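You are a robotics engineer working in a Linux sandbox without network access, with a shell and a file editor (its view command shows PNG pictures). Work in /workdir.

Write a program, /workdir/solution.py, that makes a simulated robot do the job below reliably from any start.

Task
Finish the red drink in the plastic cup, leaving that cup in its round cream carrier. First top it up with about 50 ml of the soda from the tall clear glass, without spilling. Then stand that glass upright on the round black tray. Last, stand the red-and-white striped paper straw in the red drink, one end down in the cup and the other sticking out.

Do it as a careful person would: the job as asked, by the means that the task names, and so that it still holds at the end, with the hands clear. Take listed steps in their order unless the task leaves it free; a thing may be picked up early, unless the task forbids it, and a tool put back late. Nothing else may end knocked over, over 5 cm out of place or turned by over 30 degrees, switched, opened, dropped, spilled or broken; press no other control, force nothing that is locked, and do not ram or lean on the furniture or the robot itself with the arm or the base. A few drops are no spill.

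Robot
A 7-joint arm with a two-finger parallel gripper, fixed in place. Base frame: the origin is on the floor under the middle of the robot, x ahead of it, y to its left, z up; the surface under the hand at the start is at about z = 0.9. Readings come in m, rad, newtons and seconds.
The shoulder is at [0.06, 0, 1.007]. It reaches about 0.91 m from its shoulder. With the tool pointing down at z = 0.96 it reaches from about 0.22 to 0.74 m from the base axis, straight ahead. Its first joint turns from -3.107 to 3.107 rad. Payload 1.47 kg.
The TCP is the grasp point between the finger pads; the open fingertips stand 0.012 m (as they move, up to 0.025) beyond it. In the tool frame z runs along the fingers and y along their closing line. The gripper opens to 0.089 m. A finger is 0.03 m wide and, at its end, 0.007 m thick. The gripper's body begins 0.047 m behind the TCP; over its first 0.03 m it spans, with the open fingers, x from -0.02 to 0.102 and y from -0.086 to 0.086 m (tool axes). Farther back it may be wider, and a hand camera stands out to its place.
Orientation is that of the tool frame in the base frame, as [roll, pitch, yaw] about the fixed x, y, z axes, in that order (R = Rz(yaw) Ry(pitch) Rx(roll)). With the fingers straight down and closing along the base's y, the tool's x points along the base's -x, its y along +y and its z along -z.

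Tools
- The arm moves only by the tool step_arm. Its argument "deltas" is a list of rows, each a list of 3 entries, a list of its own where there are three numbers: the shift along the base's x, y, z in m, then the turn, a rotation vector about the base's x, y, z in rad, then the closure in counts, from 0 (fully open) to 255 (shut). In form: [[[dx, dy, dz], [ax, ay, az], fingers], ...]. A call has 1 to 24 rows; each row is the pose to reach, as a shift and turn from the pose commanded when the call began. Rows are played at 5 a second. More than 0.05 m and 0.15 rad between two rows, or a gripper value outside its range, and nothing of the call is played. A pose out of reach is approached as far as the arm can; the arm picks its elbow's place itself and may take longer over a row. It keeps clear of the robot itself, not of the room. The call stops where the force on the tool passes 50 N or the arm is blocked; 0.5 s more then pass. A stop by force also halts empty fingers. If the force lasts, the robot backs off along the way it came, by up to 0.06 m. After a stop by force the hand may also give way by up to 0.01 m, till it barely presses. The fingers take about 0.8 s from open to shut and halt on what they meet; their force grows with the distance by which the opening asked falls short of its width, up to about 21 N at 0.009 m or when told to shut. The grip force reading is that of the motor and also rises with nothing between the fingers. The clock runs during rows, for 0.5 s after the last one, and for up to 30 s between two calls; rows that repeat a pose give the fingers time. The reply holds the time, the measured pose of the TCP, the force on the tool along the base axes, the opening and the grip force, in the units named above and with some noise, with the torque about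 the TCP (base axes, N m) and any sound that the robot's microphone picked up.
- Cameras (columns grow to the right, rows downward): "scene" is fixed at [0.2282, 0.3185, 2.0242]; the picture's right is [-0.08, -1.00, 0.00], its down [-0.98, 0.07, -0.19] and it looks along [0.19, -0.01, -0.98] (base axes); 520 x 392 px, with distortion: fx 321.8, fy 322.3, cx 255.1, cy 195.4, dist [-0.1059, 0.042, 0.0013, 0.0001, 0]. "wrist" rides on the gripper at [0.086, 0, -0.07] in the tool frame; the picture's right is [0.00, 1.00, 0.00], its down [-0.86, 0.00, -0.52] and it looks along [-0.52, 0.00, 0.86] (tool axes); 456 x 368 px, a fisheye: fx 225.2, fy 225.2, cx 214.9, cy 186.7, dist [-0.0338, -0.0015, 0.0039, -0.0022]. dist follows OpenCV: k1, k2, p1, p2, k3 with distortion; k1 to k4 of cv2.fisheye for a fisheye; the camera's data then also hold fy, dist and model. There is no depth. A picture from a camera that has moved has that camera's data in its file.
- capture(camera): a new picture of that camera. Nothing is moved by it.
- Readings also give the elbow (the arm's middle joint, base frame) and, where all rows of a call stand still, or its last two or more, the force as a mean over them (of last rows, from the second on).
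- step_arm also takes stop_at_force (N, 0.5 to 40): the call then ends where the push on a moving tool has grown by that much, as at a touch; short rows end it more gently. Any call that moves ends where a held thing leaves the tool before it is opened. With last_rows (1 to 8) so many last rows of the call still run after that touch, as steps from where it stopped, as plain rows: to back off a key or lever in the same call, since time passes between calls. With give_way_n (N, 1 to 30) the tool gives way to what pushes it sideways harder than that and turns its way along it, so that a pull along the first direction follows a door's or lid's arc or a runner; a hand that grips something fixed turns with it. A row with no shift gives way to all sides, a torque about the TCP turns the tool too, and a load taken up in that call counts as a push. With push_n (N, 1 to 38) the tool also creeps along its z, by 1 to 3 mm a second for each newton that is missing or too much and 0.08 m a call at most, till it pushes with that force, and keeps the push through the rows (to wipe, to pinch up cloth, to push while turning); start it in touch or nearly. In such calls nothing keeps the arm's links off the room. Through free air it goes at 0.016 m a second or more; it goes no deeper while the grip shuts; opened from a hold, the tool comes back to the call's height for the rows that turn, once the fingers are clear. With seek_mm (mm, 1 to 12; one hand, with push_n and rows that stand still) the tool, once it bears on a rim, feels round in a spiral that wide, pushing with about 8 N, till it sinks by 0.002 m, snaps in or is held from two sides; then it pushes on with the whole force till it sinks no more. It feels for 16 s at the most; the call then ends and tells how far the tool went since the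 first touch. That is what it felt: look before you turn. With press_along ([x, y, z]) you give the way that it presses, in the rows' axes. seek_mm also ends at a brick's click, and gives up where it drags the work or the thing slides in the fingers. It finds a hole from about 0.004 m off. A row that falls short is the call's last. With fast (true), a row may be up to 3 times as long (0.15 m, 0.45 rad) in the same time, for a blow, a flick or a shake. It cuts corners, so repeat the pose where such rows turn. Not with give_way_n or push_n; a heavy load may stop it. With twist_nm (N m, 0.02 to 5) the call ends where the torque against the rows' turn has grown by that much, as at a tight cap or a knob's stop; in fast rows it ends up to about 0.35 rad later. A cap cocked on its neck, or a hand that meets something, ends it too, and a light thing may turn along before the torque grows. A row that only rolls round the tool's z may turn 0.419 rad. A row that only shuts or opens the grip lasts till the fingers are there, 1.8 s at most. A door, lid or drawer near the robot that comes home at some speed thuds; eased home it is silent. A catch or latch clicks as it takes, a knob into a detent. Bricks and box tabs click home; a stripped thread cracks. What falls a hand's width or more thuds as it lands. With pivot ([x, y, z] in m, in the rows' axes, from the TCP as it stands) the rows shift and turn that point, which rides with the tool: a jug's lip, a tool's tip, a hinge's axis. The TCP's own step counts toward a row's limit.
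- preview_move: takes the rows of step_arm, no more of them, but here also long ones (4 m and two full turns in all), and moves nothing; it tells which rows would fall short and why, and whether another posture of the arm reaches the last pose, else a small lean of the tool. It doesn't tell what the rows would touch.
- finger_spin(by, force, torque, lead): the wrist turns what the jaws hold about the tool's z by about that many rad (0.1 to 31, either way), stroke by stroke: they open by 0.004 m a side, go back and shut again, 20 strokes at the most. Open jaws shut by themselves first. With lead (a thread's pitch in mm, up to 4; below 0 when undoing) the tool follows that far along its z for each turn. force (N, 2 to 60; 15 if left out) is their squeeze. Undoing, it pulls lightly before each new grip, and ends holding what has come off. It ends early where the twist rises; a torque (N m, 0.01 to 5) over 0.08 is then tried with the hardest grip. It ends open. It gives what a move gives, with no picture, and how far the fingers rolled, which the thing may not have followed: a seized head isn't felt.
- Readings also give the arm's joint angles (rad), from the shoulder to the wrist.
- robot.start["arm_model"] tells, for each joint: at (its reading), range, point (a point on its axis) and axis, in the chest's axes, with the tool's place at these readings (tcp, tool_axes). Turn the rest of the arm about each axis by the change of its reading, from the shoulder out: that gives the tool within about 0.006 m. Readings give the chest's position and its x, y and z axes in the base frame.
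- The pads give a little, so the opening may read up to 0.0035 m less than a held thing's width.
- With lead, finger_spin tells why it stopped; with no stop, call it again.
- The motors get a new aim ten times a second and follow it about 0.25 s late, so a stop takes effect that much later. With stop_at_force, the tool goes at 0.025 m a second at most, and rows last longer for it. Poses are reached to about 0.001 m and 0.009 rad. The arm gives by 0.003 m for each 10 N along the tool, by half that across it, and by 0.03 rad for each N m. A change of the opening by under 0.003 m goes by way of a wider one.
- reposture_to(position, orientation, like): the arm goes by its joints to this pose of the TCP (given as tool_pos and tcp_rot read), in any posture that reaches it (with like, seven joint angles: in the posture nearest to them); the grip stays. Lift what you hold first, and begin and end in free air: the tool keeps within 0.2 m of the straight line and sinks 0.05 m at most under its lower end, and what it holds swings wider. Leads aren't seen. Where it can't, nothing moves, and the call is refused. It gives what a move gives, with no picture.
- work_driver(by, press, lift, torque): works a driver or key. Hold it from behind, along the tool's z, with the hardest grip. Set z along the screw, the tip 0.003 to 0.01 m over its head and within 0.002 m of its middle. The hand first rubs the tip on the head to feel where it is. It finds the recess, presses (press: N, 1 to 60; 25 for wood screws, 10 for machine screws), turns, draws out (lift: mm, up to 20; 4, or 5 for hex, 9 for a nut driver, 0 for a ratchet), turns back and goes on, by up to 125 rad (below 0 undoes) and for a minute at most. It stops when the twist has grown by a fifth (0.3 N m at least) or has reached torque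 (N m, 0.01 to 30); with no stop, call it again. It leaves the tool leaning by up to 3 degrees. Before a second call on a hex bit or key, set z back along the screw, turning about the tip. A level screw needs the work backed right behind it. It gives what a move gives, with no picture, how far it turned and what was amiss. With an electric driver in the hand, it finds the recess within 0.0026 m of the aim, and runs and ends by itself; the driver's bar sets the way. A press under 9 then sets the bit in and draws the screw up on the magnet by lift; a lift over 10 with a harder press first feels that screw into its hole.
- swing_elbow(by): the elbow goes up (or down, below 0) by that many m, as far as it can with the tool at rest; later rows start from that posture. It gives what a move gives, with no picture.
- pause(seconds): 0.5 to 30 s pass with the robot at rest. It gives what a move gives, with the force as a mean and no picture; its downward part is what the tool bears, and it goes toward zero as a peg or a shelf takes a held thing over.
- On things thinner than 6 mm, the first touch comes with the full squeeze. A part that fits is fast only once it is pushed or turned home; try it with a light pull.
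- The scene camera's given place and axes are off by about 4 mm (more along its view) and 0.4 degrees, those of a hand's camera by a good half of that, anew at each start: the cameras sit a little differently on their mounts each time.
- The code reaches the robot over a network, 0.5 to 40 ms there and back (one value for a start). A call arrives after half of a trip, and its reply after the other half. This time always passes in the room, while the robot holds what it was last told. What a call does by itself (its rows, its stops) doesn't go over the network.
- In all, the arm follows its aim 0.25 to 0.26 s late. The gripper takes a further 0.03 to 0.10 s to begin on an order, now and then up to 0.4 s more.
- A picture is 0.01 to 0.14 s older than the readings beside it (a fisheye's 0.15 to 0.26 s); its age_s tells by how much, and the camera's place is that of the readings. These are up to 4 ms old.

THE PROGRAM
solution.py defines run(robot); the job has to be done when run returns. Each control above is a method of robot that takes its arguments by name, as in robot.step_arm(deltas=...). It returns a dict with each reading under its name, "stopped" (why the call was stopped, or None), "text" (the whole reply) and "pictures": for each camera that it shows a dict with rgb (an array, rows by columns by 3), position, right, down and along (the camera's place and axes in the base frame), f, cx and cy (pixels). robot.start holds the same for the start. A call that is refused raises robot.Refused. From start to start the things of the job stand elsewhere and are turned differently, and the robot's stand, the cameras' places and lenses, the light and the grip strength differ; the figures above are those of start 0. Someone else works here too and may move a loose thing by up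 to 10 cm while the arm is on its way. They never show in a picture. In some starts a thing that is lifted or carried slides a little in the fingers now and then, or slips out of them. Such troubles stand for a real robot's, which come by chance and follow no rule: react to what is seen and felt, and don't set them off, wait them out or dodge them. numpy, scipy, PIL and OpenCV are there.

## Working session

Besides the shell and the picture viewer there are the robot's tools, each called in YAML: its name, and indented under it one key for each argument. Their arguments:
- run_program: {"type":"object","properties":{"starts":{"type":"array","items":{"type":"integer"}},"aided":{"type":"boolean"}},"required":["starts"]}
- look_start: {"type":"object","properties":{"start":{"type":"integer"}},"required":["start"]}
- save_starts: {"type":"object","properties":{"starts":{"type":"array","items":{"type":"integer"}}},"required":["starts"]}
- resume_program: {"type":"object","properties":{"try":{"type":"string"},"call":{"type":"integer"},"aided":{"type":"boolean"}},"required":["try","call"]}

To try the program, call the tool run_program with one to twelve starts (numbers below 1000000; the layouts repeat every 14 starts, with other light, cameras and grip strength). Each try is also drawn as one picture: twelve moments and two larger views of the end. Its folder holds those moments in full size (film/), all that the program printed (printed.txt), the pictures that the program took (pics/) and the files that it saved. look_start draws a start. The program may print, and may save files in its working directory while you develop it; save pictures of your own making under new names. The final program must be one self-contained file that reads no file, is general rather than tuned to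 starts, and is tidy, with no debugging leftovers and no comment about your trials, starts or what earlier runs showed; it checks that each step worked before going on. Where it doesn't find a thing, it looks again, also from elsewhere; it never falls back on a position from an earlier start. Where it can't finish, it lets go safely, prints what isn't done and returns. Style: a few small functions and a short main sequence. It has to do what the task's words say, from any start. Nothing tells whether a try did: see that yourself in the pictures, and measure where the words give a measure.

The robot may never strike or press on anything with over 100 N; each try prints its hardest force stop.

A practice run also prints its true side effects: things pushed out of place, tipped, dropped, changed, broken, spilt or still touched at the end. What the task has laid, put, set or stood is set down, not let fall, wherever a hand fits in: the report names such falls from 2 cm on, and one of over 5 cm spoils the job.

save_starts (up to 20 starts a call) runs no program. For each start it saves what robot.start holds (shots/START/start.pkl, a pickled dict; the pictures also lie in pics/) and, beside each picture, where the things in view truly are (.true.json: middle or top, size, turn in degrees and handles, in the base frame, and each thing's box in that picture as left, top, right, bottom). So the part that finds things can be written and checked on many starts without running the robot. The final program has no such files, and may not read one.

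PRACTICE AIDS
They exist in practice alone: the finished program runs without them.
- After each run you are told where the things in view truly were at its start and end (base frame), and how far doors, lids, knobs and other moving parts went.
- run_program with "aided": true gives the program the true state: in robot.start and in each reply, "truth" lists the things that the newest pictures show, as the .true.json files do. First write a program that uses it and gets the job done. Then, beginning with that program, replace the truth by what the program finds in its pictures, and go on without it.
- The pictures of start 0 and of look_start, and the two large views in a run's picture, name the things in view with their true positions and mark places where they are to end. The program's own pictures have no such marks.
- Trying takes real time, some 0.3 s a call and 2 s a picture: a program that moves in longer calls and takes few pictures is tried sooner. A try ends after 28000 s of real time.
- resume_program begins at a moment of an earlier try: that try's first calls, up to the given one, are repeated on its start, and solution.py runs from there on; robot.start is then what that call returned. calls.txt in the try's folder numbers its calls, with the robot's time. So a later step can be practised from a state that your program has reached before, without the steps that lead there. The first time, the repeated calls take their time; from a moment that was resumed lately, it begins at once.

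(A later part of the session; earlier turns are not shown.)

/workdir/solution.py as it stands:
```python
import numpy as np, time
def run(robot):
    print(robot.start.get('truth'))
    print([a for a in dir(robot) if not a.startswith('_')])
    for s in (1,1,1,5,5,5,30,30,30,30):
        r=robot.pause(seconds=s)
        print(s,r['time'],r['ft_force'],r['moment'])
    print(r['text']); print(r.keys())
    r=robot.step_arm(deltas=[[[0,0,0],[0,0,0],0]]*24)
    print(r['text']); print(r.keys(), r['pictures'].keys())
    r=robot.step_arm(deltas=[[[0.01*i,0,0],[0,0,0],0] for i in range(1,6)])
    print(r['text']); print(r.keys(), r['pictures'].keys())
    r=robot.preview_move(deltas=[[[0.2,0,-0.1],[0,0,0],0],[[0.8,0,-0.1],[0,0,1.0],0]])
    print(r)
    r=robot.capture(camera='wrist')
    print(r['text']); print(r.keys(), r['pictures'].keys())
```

run_program:
  starts: [0]
  aided: true

```text
start 0: the program ran to its end; ended at 150 s after 14 calls; force stops 0; side effects: none; picture: runs/002_start0/film.png
truly, at the start (base frame, m): tall glass middle [0.546, 0.437, 0.975], turned -32.0 degrees; red cup middle [0.709, 0.204, 0.911], turned -44.0 degrees; tray top [0.235, 0.618, 0.905], turned 147.0 degrees; paper straw middle [0.443, 0.25, 0.903], turned 166.0 degrees
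truly, at the end (base frame, m): tall glass middle [0.546, 0.437, 0.975], turned -32.0 degrees; red cup middle [0.709, 0.204, 0.911], turned -44.0 degrees; tray top [0.235, 0.618, 0.905], turned 147.0 degrees; paper straw middle [0.443, 0.25, 0.903], turned 166.0 degrees
, 'moment', 'grip_width', 'gripper_force', 'joint angles', 'elbow', 'chest position', 'chest axes', 'truth', 'pictures'])
time: 148.6
tool_pos: [0.2941, 0.1272, 1.2962]
tcp_rot: [3.141, 0.0, -3.142]
ft_force: [0.2, -0.3, 0.3]
mean force: [-0.1, -0.08, -0.09]
moment: [0.01, 0.0, -0.01]
grip_width: 0.0887
gripper_force: 0.2
joint angles: [1.161, -0.433, -0.36, 1.4, -0.176, 2.143, -2.407]
elbow: [0.048, -0.0801, 1.2947]
joints allow a turn about the tool's z of: [6.283, -1.571]
chest position: [0.0002, 0.0001, 1.007]
chest axes: [[1.0, 0.0, 0.0], [0.0, 1.0, 0.0], [0.0, 0.0, 1.0]]
dict_keys(['stopped', 'text', 'time', 'tool_pos', 'tcp_rot', 'ft_force', 'mean force', 'moment', 'grip_width', 'gripper_force', 'joint angles', 'elbow', "joints allow a turn about the tool's z of", 'chest position', 'chest axes', 'truth', 'pictures']) dict_keys([])
time: 150.1
tool_pos: [0.3437, 0.1272, 1.2971]
tcp_rot: [3.141, 0.0, -3.142]
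ft_force: [-1.2, -0.3, 0.0]
moment: [0.02, 0.04, -0.03]
grip_width: 0.0887
gripper_force: 0.2
joint angles: [1.154, -0.3, -0.487, 1.286, -0.162, 2.117, -2.541]
elbow: [0.064, -0.0491, 1.3004]
joints allow a turn about the tool's z of: [5.76, -0.524]
chest position: [0.0002, 0.0001, 1.007]
chest axes: [[1.0, 0.0, 0.0], [0.0, 1.0, 0.0], [0.0, 0.0, 1.0]]
dict_keys(['stopped', 'text', 'time', 'tool_pos', 'tcp_rot', 'ft_force', 'moment', 'grip_width', 'gripper_force', 'joint angles', 'elbow', "joints allow a turn about the tool's z of", 'chest position', 'chest axes', 'truth', 'pictures']) dict_keys([])
{'stopped': None, 'text': 'would fall short: row 2 (row 2: joint 7 at its end (1 is at the shoulder); short by 0.54 m and 0.908 rad; no clear posture reaches the last pose from here)', 'would fall short': 'row 2 (row 2: joint 7 at its end (1 is at the shoulder); short by 0.54 m and 0.908 rad; no clear posture reaches the last pose from here)', 'truth': [{'name': 'tall glass', 'centre': [0.546, 0.437, 0.975], 'size': [0.064, 0.062, 0.15], 'yaw': -32.0, 'tilt': 0, 'foot_top_z': [0.9, 1.05]}, {'name': 'red cup', 'centre': [0.709, 0.204, 0.911], 'size': [0.088, 0.085, 0.106], 'yaw': -44.0, 'tilt': 0, 'foot_top_z': [0.858, 0.964]}, {'name': 'tray', 'top': [0.235, 0.618, 0.905], 'size': [0.243, 0.243], 'yaw': 147.0}, {'name': 'paper straw', 'centre': [0.443, 0.25, 0.903], 'size': [0.197, 0.006, 0.006], 'yaw': 166.0, 'tilt': 0, 'foot_top_z': [0.9, 0.906]}], 'pictures': {}}
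taken
dict_keys(['stopped', 'text', 'taken', 'truth', 'pictures']) dict_keys(['wrist'])
```

```bash
cd /workdir; ls -R runs/002_start0 | head -40; head -c 3500 runs/002_start0/printed.txt; cat runs/002_start0/calls.txt
```

```text
runs/002_start0:
calls.txt
film
film.png
pics
printed.txt
solution.py

runs/002_start0/film:
00_0s.png
01_10s.png
02_10s.png
03_16s.png
04_21s.png
05_52s.png
06_52s.png
07_82s.png
08_113s.png
09_143s.png
10_143s.png
11_150s.png

runs/002_start0/pics:
000_scene.json
000_scene.png
000_wrist.json
000_wrist.png
021_wrist.json
021_wrist.png
[{'name': 'tall glass', 'centre': [0.546, 0.437, 0.975], 'size': [0.064, 0.062, 0.15], 'yaw': -32.0, 'tilt': 0, 'foot_top_z': [0.9, 1.05]}, {'name': 'red cup', 'centre': [0.709, 0.204, 0.911], 'size': [0.088, 0.085, 0.106], 'yaw': -44.0, 'tilt': 0, 'foot_top_z': [0.858, 0.964]}, {'name': 'tray', 'top': [0.235, 0.618, 0.905], 'size': [0.243, 0.243], 'yaw': 147.0}, {'name': 'paper straw', 'centre': [0.443, 0.25, 0.903], 'size': [0.197, 0.006, 0.006], 'yaw': 166.0, 'tilt': 0, 'foot_top_z': [0.9, 0.906]}]
['Refused', 'start']
1 1.6 [0.1, -0.6, -0.1] [0.01, -0.01, 0.01]
1 3.1 [-0.2, 0.2, 0.3] [-0.01, -0.02, 0.0]
1 4.6 [0.3, 0.4, -0.6] [-0.01, 0.0, -0.01]
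5 10.1 [-0.5, 1.0, 0.3] [0.04, -0.02, -0.02]
5 15.6 [-0.2, -0.5, 0.3] [-0.02, 0.01, 0.0]
5 21.2 [-1.0, -0.1, 0.2] [0.01, -0.01, 0.02]
30 51.7 [-0.1, 0.0, -0.6] [0.0, 0.0, -0.03]
30 82.2 [0.0, 0.1, 0.3] [-0.01, -0.01, -0.02]
30 112.7 [1.5, 0.6, -1.0] [0.0, 0.01, 0.0]
30 143.2 [0.1, 0.1, 0.2] [0.04, 0.0, 0.03]
time: 143.2
tool_pos: [0.2941, 0.1272, 1.2962]
tcp_rot: [3.141, 0.0, -3.142]
ft_force: [0.1, 0.1, 0.2]
mean force: [0.01, -0.01, 0.04]
moment: [0.04, 0.0, 0.03]
grip_width: 0.0887
gripper_force: 0.0
joint angles: [1.161, -0.433, -0.36, 1.4, -0.176, 2.143, -2.407]
elbow: [0.048, -0.0801, 1.2947]
chest position: [0.0002, 0.0001, 1.007]
chest axes: [[1.0, 0.0, 0.0], [0.0, 1.0, 0.0], [0.0, 0.0, 1.0]]
dict_keys(['stopped', 'text', 'time', 'tool_pos', 'tcp_rot', 'ft_force', 'mean force', 'moment', 'grip_width', 'gripper_force', 'joint angles', 'elbow', 'chest position', 'chest axes', 'truth', 'pictures'])
time: 148.6
tool_pos: [0.2941, 0.1272, 1.2962]
tcp_rot: [3.141, 0.0, -3.142]
ft_force: [0.2, -0.3, 0.3]
mean force: [-0.1, -0.08, -0.09]
moment: [0.01, 0.0, -0.01]
grip_width: 0.0887
gripper_force: 0.2
joint angles: [1.161, -0.433, -0.36, 1.4, -0.176, 2.143, -2.407]
elbow: [0.048, -0.0801, 1.2947]
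joints allow a turn about the tool's z of: [6.283, -1.571]
chest position: [0.0002, 0.0001, 1.007]
chest axes: [[1.0, 0.0, 0.0], [0.0, 1.0, 0.0], [0.0, 0.0, 1.0]]
dict_keys(['stopped', 'text', 'time', 'tool_pos', 'tcp_rot', 'ft_force', 'mean force', 'moment', 'grip_width', 'gripper_force', 'joint angles', 'elbow', "joints allow a turn about the tool's z of", 'chest position', 'chest axes', 'truth', 'pictures']) dict_keys([])
time: 150.1
tool_pos: [0.3437, 0.1272, 1.2971]
tcp_rot: [3.141, 0.0, -3.142]
ft_force: [-1.2, -0.3, 0.0]
moment: [0.02, 0.04, -0.03]
grip_width: 0.0887
gripper_force: 0.2
joint angles: [1.154, -0.3, -0.487, 1.286, -0.162, 2.117, -2.541]
elbow: [0.064, -0.0491, 1.3004]
joints allow a turn about the tool's z of: [5.76, -0.524]
chest position: [0.0002, 0.0001, 1.007]
chest axes: [[1.0, 0.0, 0.0], [0.0, 1.0, 0.0], [0.0, 0.0, 1.0]]
dict_keys(['stopped', 'text', 'time', 'tool_pos', 'tcp_rot', 'ft_force', 'moment', 'grip_width', 'gripper_force', 'joint angles', 'elbow', "joints allow a turn about the tool's z of", 'chest position', 'chest axes', 'truth', 'pictures']) dict_keys([])
{'stopped': None, 'text': 'would fall short: row 2 (row 2: joint 7 at its end (1 is at the shoulder); short by 0.54 m and 0.908 rad; no clear posture reaches the last pose from here)', 'would fall short': 'row 2 (row 2: joint 7 at its end (1 is at the shoulder); short by 0.54 m and 0.908 rad; no clear posture reaches the last pose from here)', 'truth': [{'name': 'tall glass', 'centre': [0.546, 0.437, 0.975], 'size': [0.064, 0.062, 0.15], 'yaw': -32.0, 'tilt': 0, 'foot_top_z': [0.9, 1.05]}, {'name': 'red cup',1 1.6 s pause
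2 3.1 s pause
3 4.6 s pause
4 10.1 s pause
5 15.6 s pause
6 21.2 s pause
7 51.7 s pause
8 82.2 s pause
9 112.7 s pause
10 143.2 s pause
11 148.6 s step_arm
12 150.1 s step_arm
13 150.2 s preview_move
14 150.2 s capture
```

```bash
cd /workdir; cat > lib.py <<'EOF'
import numpy as np, cv2
from scipy.spatial.transform import Rotation as Rot
UP=np.array([0,0,1.0])
def unit(v): v=np.asarray(v,float); return v/np.linalg.norm(v)
def rot(axis,a): return Rot.from_rotvec(unit(axis)*a).as_matrix()
def heading(a): return np.array([np.cos(a),np.sin(a),0.0])
def tool_frame(az,dip):
    """tool z along heading az, dipped by dip below the level; camera side up"""
    z=np.cos(dip)*heading(az)-np.sin(dip)*UP
    x=np.sin(dip)*heading(az)+np.cos(dip)*UP
    return np.column_stack([x,np.cross(z,x),z])
def skew(a): return np.array([[0,-a[2],a[1]],[a[2],0,-a[0]],[-a[1],a[0],0]])
class Kin:
    def __init__(s,start):
        m=start['arm_model']; o=np.array(start['chest position']); A=np.array(start['chest axes']).T
        s.q0=np.array(m['at']); s.lo,s.hi=np.array(m['range']).T
        s.pt=np.array(m['point'])@A.T+o; s.ax=np.array(m['axis'])@A.T
        s.ax/=np.linalg.norm(s.ax,axis=1)[:,None]
        s.tcp=A@m['tcp']+o; s.R0=Rot.from_matrix(A@np.array(m['tool_axes']).T).as_matrix()
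        s.K=[skew(a) for a in s.ax]; s.K2=[k@k for k in s.K]
    def fk(s,q):
        R=np.eye(3); t=np.zeros(3); P=np.zeros((7,3)); W=np.zeros((7,3))
        for i in range(7):
            P[i]=R@s.pt[i]+t; W[i]=R@s.ax[i]
            d=q[i]-s.q0[i]
            R=R@(np.eye(3)+np.sin(d)*s.K[i]+(1-np.cos(d))*s.K2[i]); t=P[i]-R@s.pt[i]
        return R@s.tcp+t,R@s.R0,P,W
    def ik(s,p,R,q,it=60):
        q=np.array(q,float)
        for _ in range(it):
            p1,R1,P,W=s.fk(q)
            e=np.r_[p-p1,0.3*Rot.from_matrix(R@R1.T).as_rotvec()]
            if np.linalg.norm(e)<2e-4: return q
            J=np.vstack([np.cross(W,p1-P).T,0.3*W.T])
            dq=J.T@np.linalg.solve(J@J.T+1e-4*np.eye(6),e)
            q=np.clip(q+dq*min(1,0.4/np.abs(dq).max()),s.lo+0.03,s.hi-0.03)
        return None
class Cam:
    def __init__(s,d):
        s.rgb=d.get('rgb'); s.pos=np.array(d['position']); s.R=np.array([d['right'],d['down'],d['along']])
        s.K=np.array([[d['f'],0,d['cx']],[0,d.get('fy',d['f']),d['cy']],[0,0,1.0]])
        s.dist=np.array(d['dist'],float); s.fish=d['model']=='fisheye'
    def project(s,P):
        P=np.asarray(P,float); c=(P-s.pos)@s.R.T; x,y,z=c[...,0],c[...,1],c[...,2]; k=s.dist
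        if s.fish:
            r=np.hypot(x,y)+1e-12; t=np.arctan2(r,z); t2=t*t
            g=t*(1+t2*(k[0]+t2*(k[1]+t2*(k[2]+t2*k[3]))))/r; u,v=x*g,y*g
        else:
            x,y=x/z,y/z; r2=x*x+y*y; g=1+r2*(k[0]+r2*(k[1]+r2*k[4]))
            u=x*g+2*k[2]*x*y+k[3]*(r2+2*x*x); v=y*g+k[2]*(r2+2*y*y)+2*k[3]*x*y
        return np.stack([s.K[0,0]*u+s.K[0,2],s.K[1,1]*v+s.K[1,2]],-1)
    def rays(s,uv):
        uv=np.asarray(uv,float).reshape(-1,1,2)
        n=(cv2.fisheye.undistortPoints if s.fish else cv2.undistortPoints)(uv,s.K,s.dist).reshape(-1,2)
        d=np.c_[n,np.ones(len(n))]@s.R
        return d/np.linalg.norm(d,axis=1)[:,None]
    def onto(s,uv,z):
        d=s.rays(uv); return s.pos+d*((z-s.pos[2])/d[:,2])[:,None]
def pose(r): return np.array(r['tool_pos']),Rot.from_euler('xyz',r['tcp_rot']).as_matrix()
EOF
cat > k1.py <<'EOF'
from lib import *
import pickle,json
np.set_printoptions(precision=2,suppress=True,linewidth=150)
d=pickle.load(open('shots/0/start.pkl','rb')); k=Kin(d)
for s in range(0,14,3):
    e=pickle.load(open(f'shots/{s}/start.pkl','rb')); p,R,P,W=k.fk(e['joint angles']); print((p-e['tool_pos'])*1000,P[3],e['elbow'])
rng=np.random.default_rng(0)
for r in (0.46,0.55,0.65,0.75,0.85):
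  for dip in (0,15):
    for az in (0,30,60,90):
        p=np.array([r,0,0.985]); R=tool_frame(np.radians(az),np.radians(dip))
        sols=[]
        for t in range(40):
            q=k.ik(p,R,rng.uniform(k.lo,k.hi)*[0.4,0.5,0.5,1,1,1,1])
            if q is None: continue
            _,_,P,W=k.fk(q)
            m=np.minimum(q-k.lo,k.hi-q).min()
            sols.append((min(P[4,2]-0.9,P[3,2]-0.95,0.14)+0.1*min(m,0.5)+0.02*P[3,2],q,P[4,2],P[3,2],m))
        if sols:
            b=max(sols,key=lambda x:x[0]); print(r,dip,az,len(sols),b[1],'wz %.3f ez %.3f m %.2f'%b[2:])
        else: print(r,dip,az,'none')
EOF
time python3 k1.py
```

```text
[0.03 0.2  0.12] [ 0.05 -0.08  1.29] [0.048, -0.0801, 1.2947]
[ 0.36 -0.07  0.41] [ 0.06 -0.01  1.3 ] [0.0583, -0.0065, 1.3045]
[0.48 0.05 0.48] [ 0.03 -0.05  1.3 ] [0.0311, -0.0475, 1.3002]
[-0.24 -0.02  0.16] [0.09 0.17 1.25] [0.0913, 0.1694, 1.2479]
[ 0.4   0.02 -0.21] [0.02 0.05 1.3 ] [0.0187, 0.054, 1.2967]
0.46 0 0 1 [ 2.27  1.25 -1.71  3.04 -3.02  0.82 -2.  ] wz 1.016 ez 1.106 m 0.04
0.46 0 30 31 [ 0.23 -0.48 -0.73  2.92  1.97  1.01 -2.76] wz 1.056 ez 1.285 m 0.24
0.46 0 60 24 [ 1.   -0.36 -1.62  2.56  1.28  1.32 -2.53] wz 1.047 ez 1.280 m 0.53
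0.46 0 90 23 [-0.53  0.37 -0.09  2.07  1.1   1.97 -2.55] wz 1.048 ez 1.261 m 0.50
0.46 15 0 18 [ 0.59 -0.85 -0.79  2.92 -2.82  0.48  2.32] wz 1.099 ez 1.229 m 0.23
0.46 15 30 21 [-2.42  0.92  2.21  2.82  1.89  0.19 -2.7 ] wz 1.115 ez 1.210 m 0.34
0.46 15 60 23 [-0.65 -0.15  0.04  2.55  1.34  1.44 -2.4 ] wz 1.103 ez 1.305 m 0.61
0.46 15 90 18 [-0.66  0.21  0.1   2.11  0.97  1.76 -2.45] wz 1.105 ez 1.282 m 0.60
0.55 0 0 8 [ 2.01 -1.05 -1.88  2.74 -0.08 -1.55 -0.98] wz 0.943 ez 1.138 m 0.11
0.55 0 30 29 [ 1.44  0.39 -1.8   2.7   2.32  1.5  -2.5 ] wz 1.046 ez 1.283 m 0.46
0.55 0 60 31 [-0.54  0.23  0.01  2.29  1.56  1.57 -2.52] wz 1.047 ez 1.280 m 0.53
0.55 0 90 21 [-0.6   0.58  0.11  1.77  1.16  1.89 -2.39] wz 1.041 ez 1.224 m 0.66
0.55 15 0 24 [-1.27 -1.2   1.39  2.7   2.71  0.79 -1.68] wz 1.057 ez 1.122 m 0.35
0.55 15 30 27 [-0.27 -0.2   0.01  2.6   2.03  0.85 -2.46] wz 1.106 ez 1.305 m 0.56
0.55 15 60 25 [-0.55  0.09  0.08  2.29  1.42  1.34 -2.35] wz 1.101 ez 1.294 m 0.70
0.55 15 90 18 [-0.25  0.46 -0.28  1.78  1.14  1.85 -2.38] wz 1.102 ez 1.248 m 0.67
0.65 0 0 12 [-0.75  0.77  0.87  2.39 -0.04 -1.36 -0.56] wz 0.920 ez 1.193 m 0.30
0.65 0 30 29 [ 0.63  0.3  -0.91  2.35  2.34  1.3  -2.55] wz 1.048 ez 1.278 m 0.51
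0.65 0 60 24 [-0.3   0.46 -0.14  1.95  1.69  1.55 -2.41] wz 1.042 ez 1.246 m 0.64
0.65 0 90 21 [-0.17  0.91 -0.44  1.3   1.59  2.13 -2.23] wz 1.032 ez 1.149 m 0.82
0.65 15 0 15 [-2.05 -1.12  1.64  2.4  -0.41 -1.17  1.27] wz 1.027 ez 1.132 m 0.49
0.65 15 30 20 [-0.56  0.11  0.39  2.25  2.05  0.76 -2.46] wz 1.106 ez 1.293 m 0.59
0.65 15 60 26 [-0.2   0.36 -0.2   1.94  1.51  1.34 -2.26] wz 1.096 ez 1.264 m 0.79
0.65 15 90 16 [-0.41  0.74  0.    1.33  1.14  1.78 -2.17] wz 1.091 ez 1.188 m 0.88
0.75 0 0 12 [-0.84  1.28  1.26  2.01 -0.05 -1.13 -1.13] wz 0.952 ez 1.075 m 0.53
0.75 0 30 25 [ 0.28  0.51 -0.54  1.97  2.38  1.18 -2.46] wz 1.044 ez 1.241 m 0.59
0.75 0 60 16 [-0.65  0.77  0.44  1.53  1.46  1.23 -2.27] wz 1.034 ez 1.183 m 0.79
0.75 0 90 none
0.75 15 0 21 [-1.07  0.76  1.2   1.91 -2.78  0.51  2.14] wz 1.089 ez 1.206 m 0.28
0.75 15 30 26 [-0.05  0.39 -0.1   1.88  2.03  0.75 -2.32] wz 1.099 ez 1.259 m 0.73
0.75 15 60 14 [-0.16  0.65 -0.2   1.52  1.56  1.33 -2.11] wz 1.087 ez 1.210 m 0.94
0.75 15 90 none
0.85 0 0 6 [ 2.52 -1.41 -1.86  1.52 -0.06 -0.88 -1.21] wz 0.958 ez 1.038 m 0.54
0.85 0 30 23 [-0.39  0.78  0.35  1.45  2.09  0.75 -2.54] wz 1.048 ez 1.181 m 0.51
0.85 0 60 15 [-0.24  1.13 -0.11  0.85  1.76  1.4  -1.99] wz 1.016 ez 1.083 m 0.91
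0.85 0 90 none
0.85 15 0 23 [ 0.84  1.15 -1.23  1.46  2.61  0.47 -1.64] wz 1.054 ez 1.110 m 0.44
0.85 15 30 19 [-0.08  0.7  -0.04  1.41  1.89  0.65 -2.12] wz 1.087 ez 1.197 m 0.93
0.85 15 60 13 [-0.11  1.1  -0.39  0.82  1.71  1.39 -1.83] wz 1.068 ez 1.098 m 0.88
0.85 15 90 none
real	0m39.943s
user	0m39.687s
sys	0m0.188s
```

```bash
cd /workdir; cat > rob.py <<'EOF'
np.set_printoptions(precision=3,suppress=True,linewidth=170)
class Rob:
    def __init__(s,robot):
        s.r=robot; s.last=robot.start; s.grip=0
        import pickle
        s.k=Kin(robot.start) if 'arm_model' in robot.start else Kin(pickle.load(open('/workdir/shots/0/start.pkl','rb')))
    def pose(s): return pose(s.last)
    def q(s): return np.array(s.last['joint angles'])
    def follow(s,poses,**kw):
        for i in range(0,len(poses),24):
            p0,R0=s.pose()
            rows=[[list(map(float,p-p0)),list(map(float,Rot.from_matrix(R@R0.T).as_rotvec())),int(s.grip)] for p,R in poses[i:i+24]]
            s.last=s.r.step_arm(deltas=rows,**kw)
            if s.last['stopped']: print('STOP',s.last['stopped']); break
        return s.last
    def move(s,p,R=None,v=0.03,w=0.1,**kw):
        p0,R0=s.pose(); R=R0 if R is None else R; p=np.array(p)
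        rv=Rot.from_matrix(R@R0.T).as_rotvec()
        n=int(max(np.linalg.norm(p-p0)/v,np.linalg.norm(rv)/w))+1
        s.follow([(p0+(p-p0)*t,Rot.from_rotvec(rv*t).as_matrix()@R0) for t in np.arange(1,n+1)/n],**kw)
        p1,R1=s.pose()
        _,_,P,W=s.k.fk(s.q())
        print('move err mm',(p1-p)*1000,'deg %.2f'%np.degrees(Rot.from_matrix(R1@R.T).magnitude()),'q',s.q(),'wz %.3f'%P[4,2],'F',s.last['ft_force'])
    def fingers(s,g,n=1):
        s.grip=g; s.last=s.r.step_arm(deltas=[[[0,0,0],[0,0,0],int(g)]]*n); print('grip',s.last['grip_width'],s.last['gripper_force'],s.last['ft_force'])
    def repost(s,p,R,q):
        s.last=s.r.reposture_to(position=list(map(float,p)),orientation=list(map(float,Rot.from_matrix(R).as_euler('xyz'))),like=list(map(float,q)))
        print('repost',s.last['stopped'],s.last['time'],s.q(),'wanted',q)
    def look(s,c='wrist'):
        r=s.r.capture(camera=c); s.truth={t['name']:t for t in r.get('truth',[])}; return Cam(r['pictures'][c])
    def weigh(s,t):
        s.last=s.r.pause(seconds=t); print('weigh',t,s.last['mean force'],s.last['moment']); return s.last['mean force'][2]
EOF
cat > e1.py <<'EOF'
def run(robot):
    b=Rob(robot); T={t['name']:t for t in robot.start['truth']}
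    g=np.array(T['tall glass']['centre']); c=np.array(T['red cup']['centre'])
    rad=np.arctan2(g[1],g[0]-0.06)
    az=rad-np.radians(45)
    R=tool_frame(az,np.radians(45)); p=np.r_[g[:2],1.15]-0.10*heading(az)
    q=b.k.ik(p,R,[rad,0.2,0,2.0,-1.6,1.2,2.3]); b.repost(p,R,q); b.look()
    for t in (1,1,1,1,5,5,5,5,30,30,30): b.weigh(t)
    R=tool_frame(az,np.radians(20)); b.move(np.r_[g[:2],1.05]-0.10*heading(az),R); b.look()
    R=tool_frame(az,0); b.move(np.r_[g[:2],0.975]-0.12*heading(az),R); b.look(); b.look('scene')
    for t in (10,10,10): b.weigh(t)
    b.move(np.r_[g[:2],0.975]-0.06*heading(az),R,v=0.015); b.look()
    b.move(np.r_[g[:2],0.975],R,v=0.01); b.look()
    b.fingers(255); b.look(); print(b.truth)
    b.move(np.r_[g[:2],1.05],R,v=0.01); b.look(); print(b.truth)
    for t in (10,10,10,30,30): b.weigh(t)
    print(b.last['text'])
    b.look('scene')
EOF
cat lib.py rob.py e1.py > solution.py
```

```text
(no output)
```

run_program:
  starts: [0]
  aided: true

```text
start 0: the program ran to its end; ended at 260 s after 35 calls; force stops 0; side effects: tray was pushed out of place; glass is still touched; picture: runs/003_start0/film.png
truly, at the start (base frame, m): tall glass middle [0.546, 0.437, 0.975], turned -32.0 degrees; red cup middle [0.709, 0.204, 0.911], turned -44.0 degrees; tray top [0.235, 0.618, 0.905], turned 147.0 degrees; paper straw middle [0.443, 0.25, 0.903], turned 166.0 degrees
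truly, at the end (base frame, m): tall glass middle [0.547, 0.435, 1.042], turned -33.0 degrees; red cup middle [0.709, 0.204, 0.911], turned -44.0 degrees; tray top [0.302, 0.573, 0.904], turned 167.0 degrees; paper straw middle [0.443, 0.25, 0.903], turned 166.0 degrees; round tray middle [0.302, 0.573, 0.912], turned 167.0 degrees; lane one cup carrier middle [0.708, 0.205, 0.836], slid to 0.587 (shut 0.0, open 0.587)
truly, parts that move: lane one cup carrier slides from 0 (shut) to 587 (open) mm: 587 at the start, 587 to 587 on the way, 587 at the end
, 0.975], 'size': [0.064, 0.062, 0.15], 'yaw': -33.0, 'tilt': 0, 'foot_top_z': [0.9, 1.05]}, 'red cup': {'name': 'red cup', 'centre': [0.709, 0.204, 0.911], 'size': [0.088, 0.085, 0.106], 'yaw': -44.0, 'tilt': 0, 'foot_top_z': [0.858, 0.964]}, 'tray': {'name': 'tray', 'top': [0.302, 0.573, 0.904], 'size': [0.243, 0.243], 'yaw': 167.0}, 'paper straw': {'name': 'paper straw', 'centre': [0.443, 0.25, 0.903], 'size': [0.197, 0.006, 0.006], 'yaw': 166.0, 'tilt': 0, 'foot_top_z': [0.9, 0.906]}, 'round tray': {'name': 'round tray', 'centre': [0.302, 0.573, 0.912], 'size': [0.35, 0.35, 0.024], 'yaw': 167.0, 'tilt': 0, 'foot_top_z': [0.9, 0.924]}, 'lane one cup carrier': {'name': 'lane one cup carrier', 'centre': [0.708, 0.205, 0.836], 'moves': 'slides', 'axis': [-0.87, -0.5, 0.0], 'now': 0.587, 'shut_open': [0.0, 0.587]}}
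move err mm [ 1.5 -1.8 -5.8] deg 2.18 q [ 1.019  0.374  0.019  1.929 -1.929  1.253  2.353] wz 1.089 F [0.4, -0.2, -3.2]
{'tall glass': {'name': 'tall glass', 'centre': [0.547, 0.435, 1.042], 'size': [0.064, 0.062, 0.15], 'yaw': -33.0, 'tilt': 2, 'foot_top_z': [0.965, 1.118]}, 'red cup': {'name': 'red cup', 'centre': [0.709, 0.204, 0.911], 'size': [0.088, 0.085, 0.106], 'yaw': -44.0, 'tilt': 0, 'foot_top_z': [0.858, 0.964]}, 'tray': {'name': 'tray', 'top': [0.302, 0.573, 0.904], 'size': [0.243, 0.243], 'yaw': 167.0}, 'paper straw': {'name': 'paper straw', 'centre': [0.443, 0.25, 0.903], 'size': [0.197, 0.006, 0.006], 'yaw': 166.0, 'tilt': 0, 'foot_top_z': [0.9, 0.906]}, 'round tray': {'name': 'round tray', 'centre': [0.302, 0.573, 0.912], 'size': [0.35, 0.35, 0.024], 'yaw': 167.0, 'tilt': 0, 'foot_top_z': [0.9, 0.924]}, 'lane one cup carrier': {'name': 'lane one cup carrier', 'centre': [0.708, 0.205, 0.836], 'moves': 'slides', 'axis': [-0.87, -0.5, 0.0], 'now': 0.587, 'shut_open': [0.0, 0.587]}}
weigh 10 [0.02, 0.03, -3.97] [0.0, 0.01, 0.02]
weigh 10 [0.01, -0.01, -3.93] [0.0, -0.01, -0.01]
weigh 10 [-0.03, 0.09, -4.02] [0.02, 0.0, 0.0]
weigh 30 [0.0, -0.04, -4.03] [-0.01, -0.01, 0.03]
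weigh 30 [-0.04, 0.06, -4.04] [0.01, 0.0, -0.01]
time: 259.6
tool_pos: [0.5475, 0.4352, 1.0442]
tcp_rot: [0.337, -1.534, 2.74]
ft_force: [-0.3, -0.2, -5.2]
mean force: [-0.04, 0.06, -4.04]
moment: [0.01, 0.0, -0.01]
grip_width: 0.0613
gripper_force: 21.1
joint angles: [1.019, 0.374, 0.019, 1.929, -1.929, 1.255, 2.354]
elbow: [0.1439, 0.1323, 1.2613]
chest position: [0.0003, 0.0002, 1.007]
chest axes: [[1.0, 0.0, -0.0001], [0.0, 1.0, -0.0001], [0.0001, 0.0001, 1.0]]
```

```bash
cd /workdir; grep -v "^{" runs/003_start0/printed.txt | head -32; ls runs/003_start0/pics | grep png; cat > mont.py <<'EOF'
import sys,cv2,numpy as np
out,cols,scale=sys.argv[1],int(sys.argv[2]),float(sys.argv[3])
ims=[cv2.imread(f) for f in sys.argv[4:]]
w,h=int(456*scale),int(368*scale)
ims=[cv2.resize(i,(w,h),interpolation=cv2.INTER_CUBIC) for i in ims]
for i,f in zip(ims,sys.argv[4:]): cv2.putText(i,f.split('/')[-1][:-4],(3,14),0,0.45,(0,255,255),1)
while len(ims)%cols: ims.append(ims[0]*0)
cv2.imwrite(out,np.vstack([np.hstack(ims[i:i+cols]) for i in range(0,len(ims),cols)]))
EOF
python3 mont.py pics/a.png 3 1.25 $(ls runs/003_start0/pics/*.png | tail -n +3)
```

```text
repost None 5.0 [ 1.014  0.082  0.082  1.656 -0.794  1.157  1.391] wanted [ 0.9    0.08   0.199  1.658 -0.799  1.161  1.39 ]
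weigh 1 [0.14, -0.07, 0.03] [-0.01, 0.01, -0.02]
weigh 1 [0.13, 0.26, -0.11] [-0.02, -0.01, -0.01]
weigh 1 [0.02, -0.12, 0.07] [0.0, -0.02, -0.04]
weigh 1 [0.08, 0.06, -0.05] [0.02, 0.0, 0.0]
weigh 5 [-0.05, -0.02, 0.01] [-0.03, -0.01, 0.0]
weigh 5 [0.03, -0.04, -0.02] [-0.02, -0.01, 0.06]
weigh 5 [0.0, 0.0, 0.05] [0.0, -0.01, 0.0]
weigh 5 [0.09, 0.12, 0.01] [0.03, 0.01, 0.01]
weigh 30 [-0.04, 0.02, 0.01] [-0.01, 0.05, 0.0]
weigh 30 [0.0, 0.04, 0.04] [-0.03, -0.04, -0.01]
weigh 30 [0.0, 0.01, 0.02] [0.01, 0.04, 0.01]
move err mm [ 0.059 -0.101 -0.2  ] deg 0.27 q [ 1.073  0.131  0.101  2.019 -1.454  1.105  2.056] wz 1.168 F [-0.7, -0.1, -0.4]
move err mm [-0.269  0.438  2.8  ] deg 0.70 q [ 1.187  0.367  0.115  2.114 -1.773  1.456  2.492] wz 1.040 F [0.5, 0.3, 3.8]
weigh 10 [0.01, -0.38, 3.61] [0.06, 0.39, 0.05]
weigh 10 [0.1, -0.37, 3.58] [0.05, 0.41, 0.07]
weigh 10 [0.12, -0.45, 3.57] [0.08, 0.42, 0.03]
move err mm [-1.884  2.419  1.3  ] deg 1.09 q [ 1.105  0.415  0.066  2.033 -1.854  1.353  2.478] wz 1.040 F [-2.7, 1.8, 7.6]
move err mm [ 0.8 -2.2  2.6] deg 0.43 q [ 1.021  0.478  0.017  1.936 -1.941  1.26   2.473] wz 1.039 F [-2.3, 1.6, 8.6]
grip 0.0613 21.4 [-3.4, -1.1, 9.7]
move err mm [ 1.5 -1.8 -5.8] deg 2.18 q [ 1.019  0.374  0.019  1.929 -1.929  1.253  2.353] wz 1.089 F [0.4, -0.2, -3.2]
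weigh 10 [0.02, 0.03, -3.97] [0.0, 0.01, 0.02]
weigh 10 [0.01, -0.01, -3.93] [0.0, -0.01, -0.01]
weigh 10 [-0.03, 0.09, -4.02] [0.02, 0.0, 0.0]
weigh 30 [0.0, -0.04, -4.03] [-0.01, -0.01, 0.03]
weigh 30 [-0.04, 0.06, -4.04] [0.01, 0.0, -0.01]
time: 259.6
tool_pos: [0.5475, 0.4352, 1.0442]
tcp_rot: [0.337, -1.534, 2.74]
ft_force: [-0.3, -0.2, -5.2]
mean force: [-0.04, 0.06, -4.04]
moment: [0.01, 0.0, -0.01]
000_scene.png
000_wrist.png
002_wrist.png
024_wrist.png
026_wrist.png
027_scene.png
035_wrist.png
037_wrist.png
039_wrist.png
041_wrist.png
052_scene.png
```

View /workdir/pics/a.png

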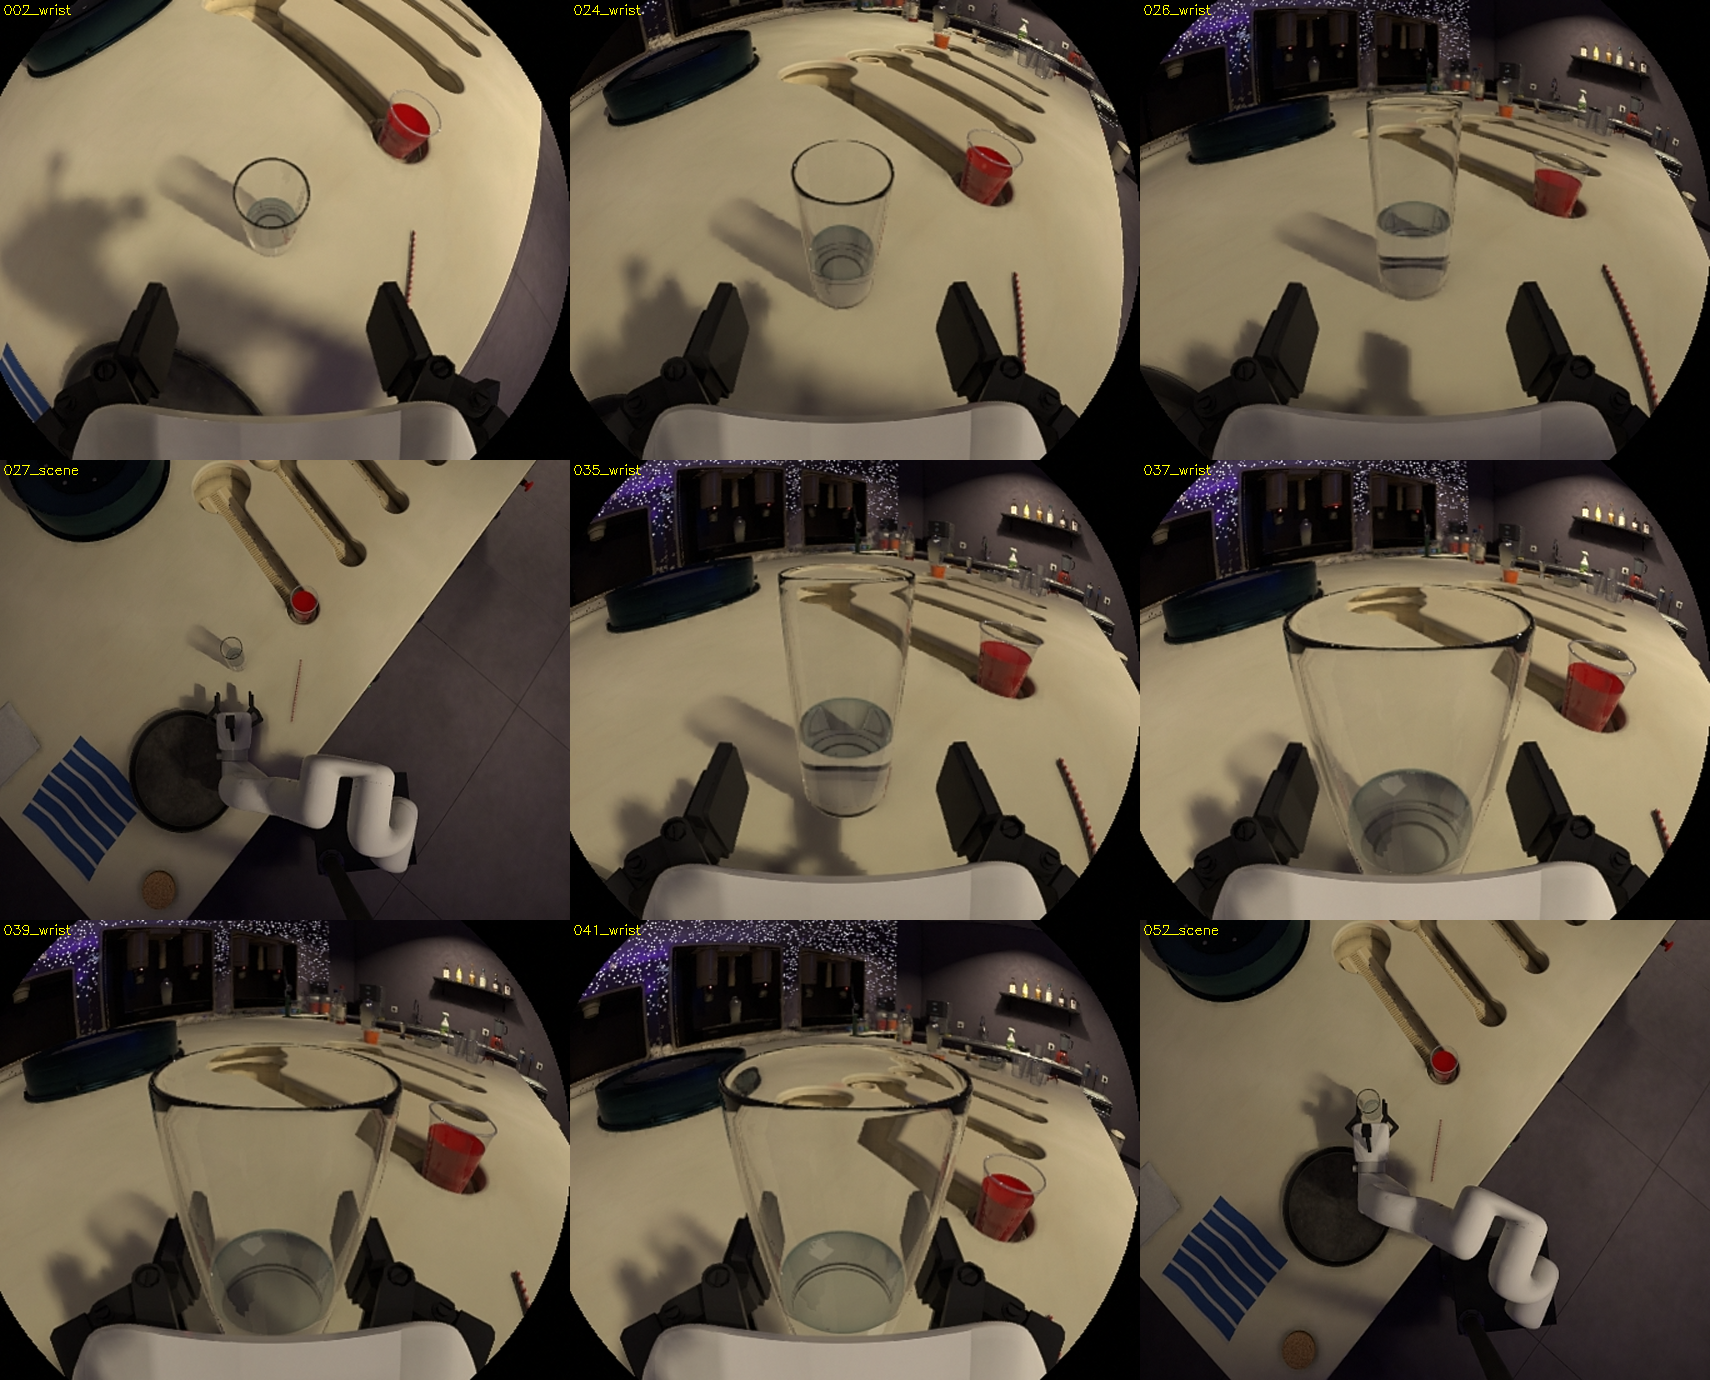

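View /workdir/runs/003_start0/film.png

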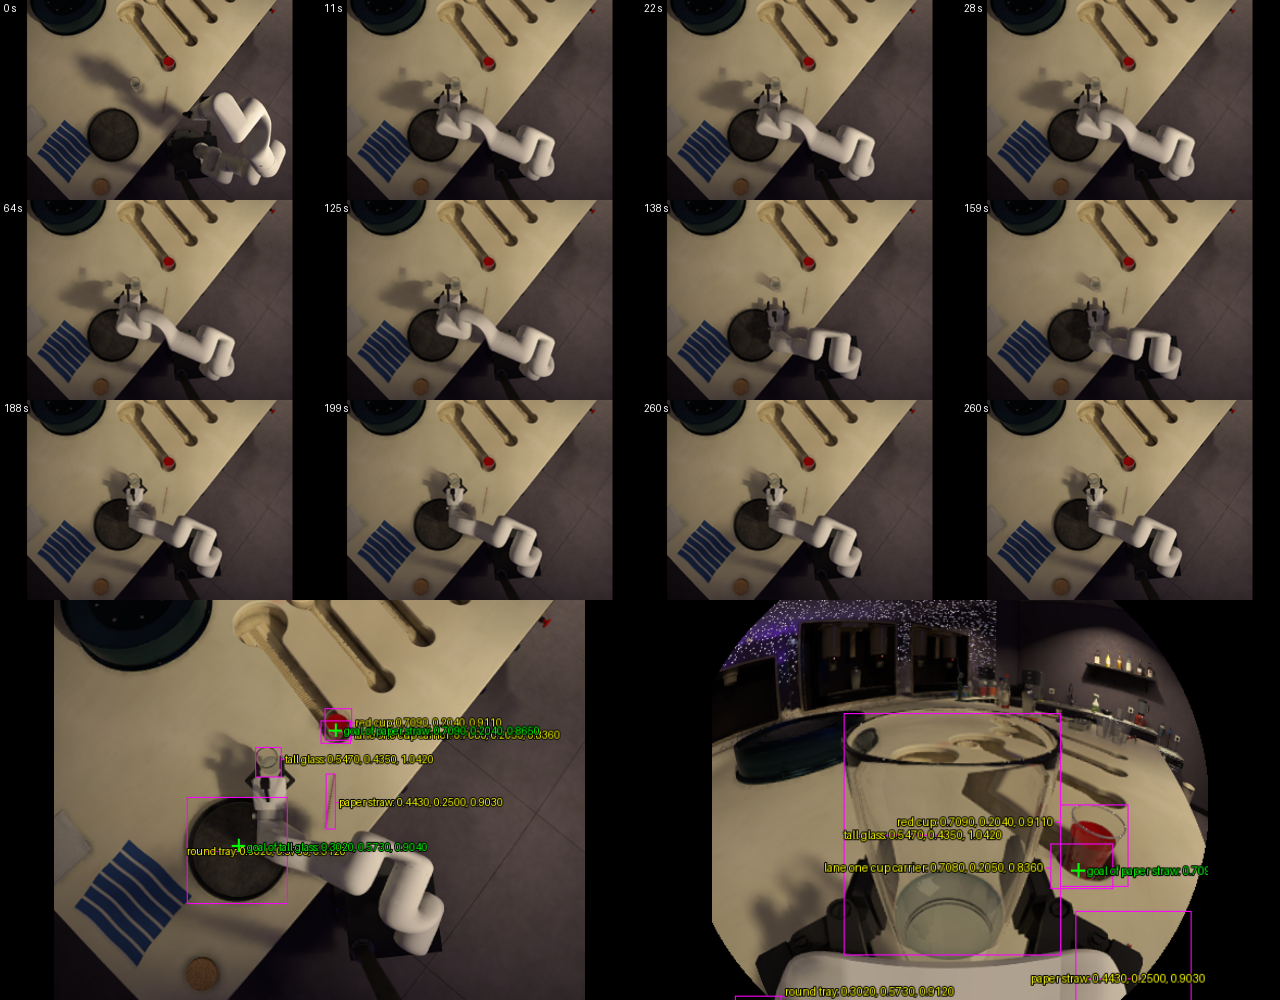

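```bash
cd /workdir
python3 - <<'EOF'
import re
s=open('/workdir/rob.py').read()
s=s.replace("s.r=robot; s.last=robot.start; s.grip=0","s.r=robot; s.last=robot.start; s.grip=0; s.cmd=pose(s.last)")
s=s.replace("            p0,R0=s.pose()\n            rows","            p0,R0=s.cmd\n            rows")
s=s.replace("            if s.last['stopped']: print('STOP',s.last['stopped']); break","            s.cmd=poses[i:i+24][-1]\n            if s.last['stopped']: print('STOP',s.last['stopped']); s.cmd=s.pose(); break")
s=s.replace("p0,R0=s.pose(); R=R0 if","p0,R0=s.cmd; R=R0 if")
s=s.replace("        print('repost'","        s.cmd=s.pose()\n        print('repost'")
open('/workdir/rob.py','w').write(s)
EOF
cat > e2.py <<'EOF'
def run(robot):
    b=Rob(robot); T={t['name']:t for t in robot.start['truth']}
    g=np.array(T['tall glass']['centre']); c=np.array(T['red cup']['centre'])
    D=np.radians
    radc=np.arctan2(c[1],c[0]-0.06); azc=radc-D(45)
    R=tool_frame(azc,D(55)); p=np.r_[c[:2],1.10]-0.06*heading(azc)
    q=b.k.ik(p,R,[radc,0.2,0,2.0,-1.6,1.2,2.3]); b.repost(p,R,q); b.look()
    b.move(np.r_[c[:2],1.0]-0.12*heading(azc),tool_frame(azc,D(20))); b.look()
    b.move(p+[0,0,0.08],R); b.look()
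    rad=np.arctan2(g[1],g[0]-0.06)
    az=rad-D(45)
    R=tool_frame(az,D(45)); p=np.r_[g[:2],1.15]-0.10*heading(az)
    b.move(p,R); b.look()
    dip=D(14)
    R=tool_frame(az,dip); b.move(np.r_[g[:2],1.03]-0.10*heading(az),R); b.look()
    b.move(np.r_[g[:2],0.985]-0.07*heading(az),R,v=0.015); b.look()
    b.move(np.r_[g[:2],0.985]-0.003*heading(az),R,v=0.01); b.look()
    b.fingers(255); b.look(); print(b.truth['tall glass'])
    b.move(np.r_[g[:2],1.08]-0.003*heading(az),R,v=0.01); b.look(); print(b.truth['tall glass'])
    w0=np.mean([b.weigh(30) for _ in range(2)])
    h=heading(azc); left=np.cross(UP,h); R0=tool_frame(azc,dip)
    lip0=0.065*UP+0.003*h+0.031*left
    def at(th,z):
        Q=rot(h,-th); return np.r_[c[:2],z]-0.012*left-Q@lip0,Q@R0
    b.move(*at(0,1.145)); b.look()
    zz=lambda t: np.interp(t,[0,30,50,65,90],[1.145,1.08,1.02,0.99,0.985])
    b.follow([at(D(t),zz(t)) for t in range(3,61,3)]); b.look(); b.look('scene')
    for t in np.arange(62,91,2):
        b.follow([at(D(t-1),zz(t-1)),at(D(t),zz(t))]); 
        if t in (72,76,80,84): b.look()
        up=b.pose()[1]@R0.T@UP
        w=[b.r.pause(seconds=s)['mean force'][2] for s in (4,20)]
        print('tilt',t,'meas %.2f'%np.degrees(np.arccos(up[2])),'ml',(np.array(w)-w0)/9.81*1000, b.q())
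    b.look(); print(b.truth['tall glass'])
    b.follow([at(D(t),zz(t)) for t in range(87,-1,-3)]); b.look(); b.weigh(30)
    b.look('scene')
EOF
cat lib.py rob.py e2.py > solution.py
```

```text
(no output)
```

run_program:
  starts: [0]
  aided: true

```text
start 0: the program ran to its end; ended at 517 s after 80 calls; force stops 0; side effects: spilled 38 ml or g; glass is still touched; something was spilt; picture: runs/004_start0/film.png
truly, at the start (base frame, m): tall glass middle [0.546, 0.437, 0.975], turned -32.0 degrees; red cup middle [0.709, 0.204, 0.911], turned -44.0 degrees; tray top [0.235, 0.618, 0.905], turned 147.0 degrees; paper straw middle [0.443, 0.25, 0.903], turned 166.0 degrees
truly, at the end (base frame, m): tall glass middle [0.689, 0.166, 1.056], turned -54.0 degrees; tray top [0.235, 0.618, 0.905], turned 147.0 degrees; paper straw middle [0.443, 0.25, 0.903], turned 166.0 degrees
truly, parts that move: lane one cup carrier slides from 0 (shut) to 587 (open) mm: 587 at the start, 587 to 587 on the way, 587 at the end
6   2.053 -1.616  1.237  2.204] wz 1.133 F [-0.2, 0.7, 0.8]
move err mm [-0.598 -0.011  0.9  ] deg 0.41 q [ 0.843  0.311  0.326  2.032 -1.707  1.216  2.29 ] wz 1.093 F [0.7, 0.6, -0.8]
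move err mm [0.596 0.741 0.2  ] deg 0.38 q [ 0.768  0.396  0.271  1.909 -1.789  1.112  2.257] wz 1.091 F [-0.3, -0.4, 0.0]
grip 0.0612 21.2 [-0.6, -1.0, -0.4]
{'name': 'tall glass', 'centre': [0.547, 0.438, 0.975], 'size': [0.064, 0.062, 0.15], 'yaw': -32.0, 'tilt': 0, 'foot_top_z': [0.9, 1.05]}
move err mm [0.996 0.541 0.6  ] deg 0.39 q [ 0.738  0.253  0.29   1.855 -1.662  1.059  2.047] wz 1.173 F [-0.2, -0.2, -4.0]
{'name': 'tall glass', 'centre': [0.547, 0.438, 1.071], 'size': [0.064, 0.062, 0.15], 'yaw': -32.0, 'tilt': 0, 'foot_top_z': [0.995, 1.146]}
weigh 30 [-0.02, 0.02, -3.99] [0.01, 0.03, 0.0]
weigh 30 [0.07, -0.01, -4.04] [-0.02, -0.05, 0.03]
move err mm [0.749 1.036 0.3  ] deg 0.39 q [ 0.449  0.211  0.061  1.899 -1.669  0.958  2.066] wz 1.173 F [-0.6, 0.6, -3.6]
tilt 62 meas 61.48 ml [ 0.51  -1.529] [ 0.527  0.387  0.033  1.958 -1.724  1.272  1.262]
tilt 64 meas 63.83 ml [ 5.607 -3.568] [ 0.532  0.398  0.033  1.953 -1.726  1.285  1.229]
tilt 66 meas 65.85 ml [-3.568 -0.51 ] [ 0.536  0.405  0.031  1.95  -1.731  1.297  1.201]
tilt 68 meas 68.13 ml [ 2.548 -4.587] [ 0.539  0.403  0.03   1.95  -1.73   1.304  1.159]
tilt 70 meas 69.64 ml [ 7.645 -0.51 ] [ 0.541  0.401  0.03   1.948 -1.73   1.307  1.129]
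tilt 72 meas 71.80 ml [ 1.529 -0.51 ] [ 0.546  0.407  0.026  1.944 -1.735  1.319  1.098]
tilt 74 meas 73.63 ml [ 0.51  12.742] [ 0.548  0.403  0.026  1.943 -1.735  1.323  1.063]
tilt 76 meas 76.09 ml [ 6.626 20.897] [ 0.553  0.407  0.024  1.943 -1.738  1.337  1.025]
tilt 78 meas 77.72 ml [27.013 40.265] [ 0.555  0.408  0.023  1.937 -1.74   1.34   0.993]
tilt 80 meas 79.77 ml [57.594 50.459] [ 0.56   0.412  0.021  1.932 -1.742  1.349  0.96 ]
tilt 82 meas 81.73 ml [61.672 65.749] [ 0.562  0.412  0.019  1.932 -1.745  1.356  0.927]
tilt 84 meas 83.77 ml [68.807 80.02 ] [ 0.565  0.414  0.017  1.929 -1.751  1.363  0.892]
tilt 86 meas 85.70 ml [103.466  97.35 ] [ 0.569  0.421  0.016  1.922 -1.752  1.372  0.86 ]
tilt 88 meas 87.83 ml [106.524 113.66 ] [ 0.574  0.422  0.014  1.92  -1.756  1.379  0.822]
tilt 90 meas 89.96 ml [119.776 121.814] [ 0.576  0.426  0.012  1.913 -1.756  1.384  0.784]
{'name': 'tall glass', 'centre': [0.663, 0.114, 1.016], 'size': [0.064, 0.062, 0.15], 'yaw': -24.0, 'tilt': 89, 'foot_top_z': [0.973, 1.059]}
weigh 30 [0.02, -0.02, -2.9] [-0.02, 0.02, 0.0]
```

```bash
cd /workdir; ls runs/004_start0/pics | grep png | tr '\n' ' '; python3 mont.py pics/a.png 4 1.0 $(ls runs/004_start0/pics/*.png | tail -n +3 | sed -n '1,3p;7,8p;10,20p')
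```

```text
000_scene.png 000_wrist.png 002_wrist.png 005_wrist.png 007_wrist.png 009_wrist.png 012_wrist.png 014_wrist.png 016_wrist.png 019_wrist.png 021_wrist.png 027_wrist.png 030_wrist.png 031_scene.png 054_wrist.png 063_wrist.png 072_wrist.png 081_wrist.png 097_wrist.png 100_wrist.png 103_scene.png 
```

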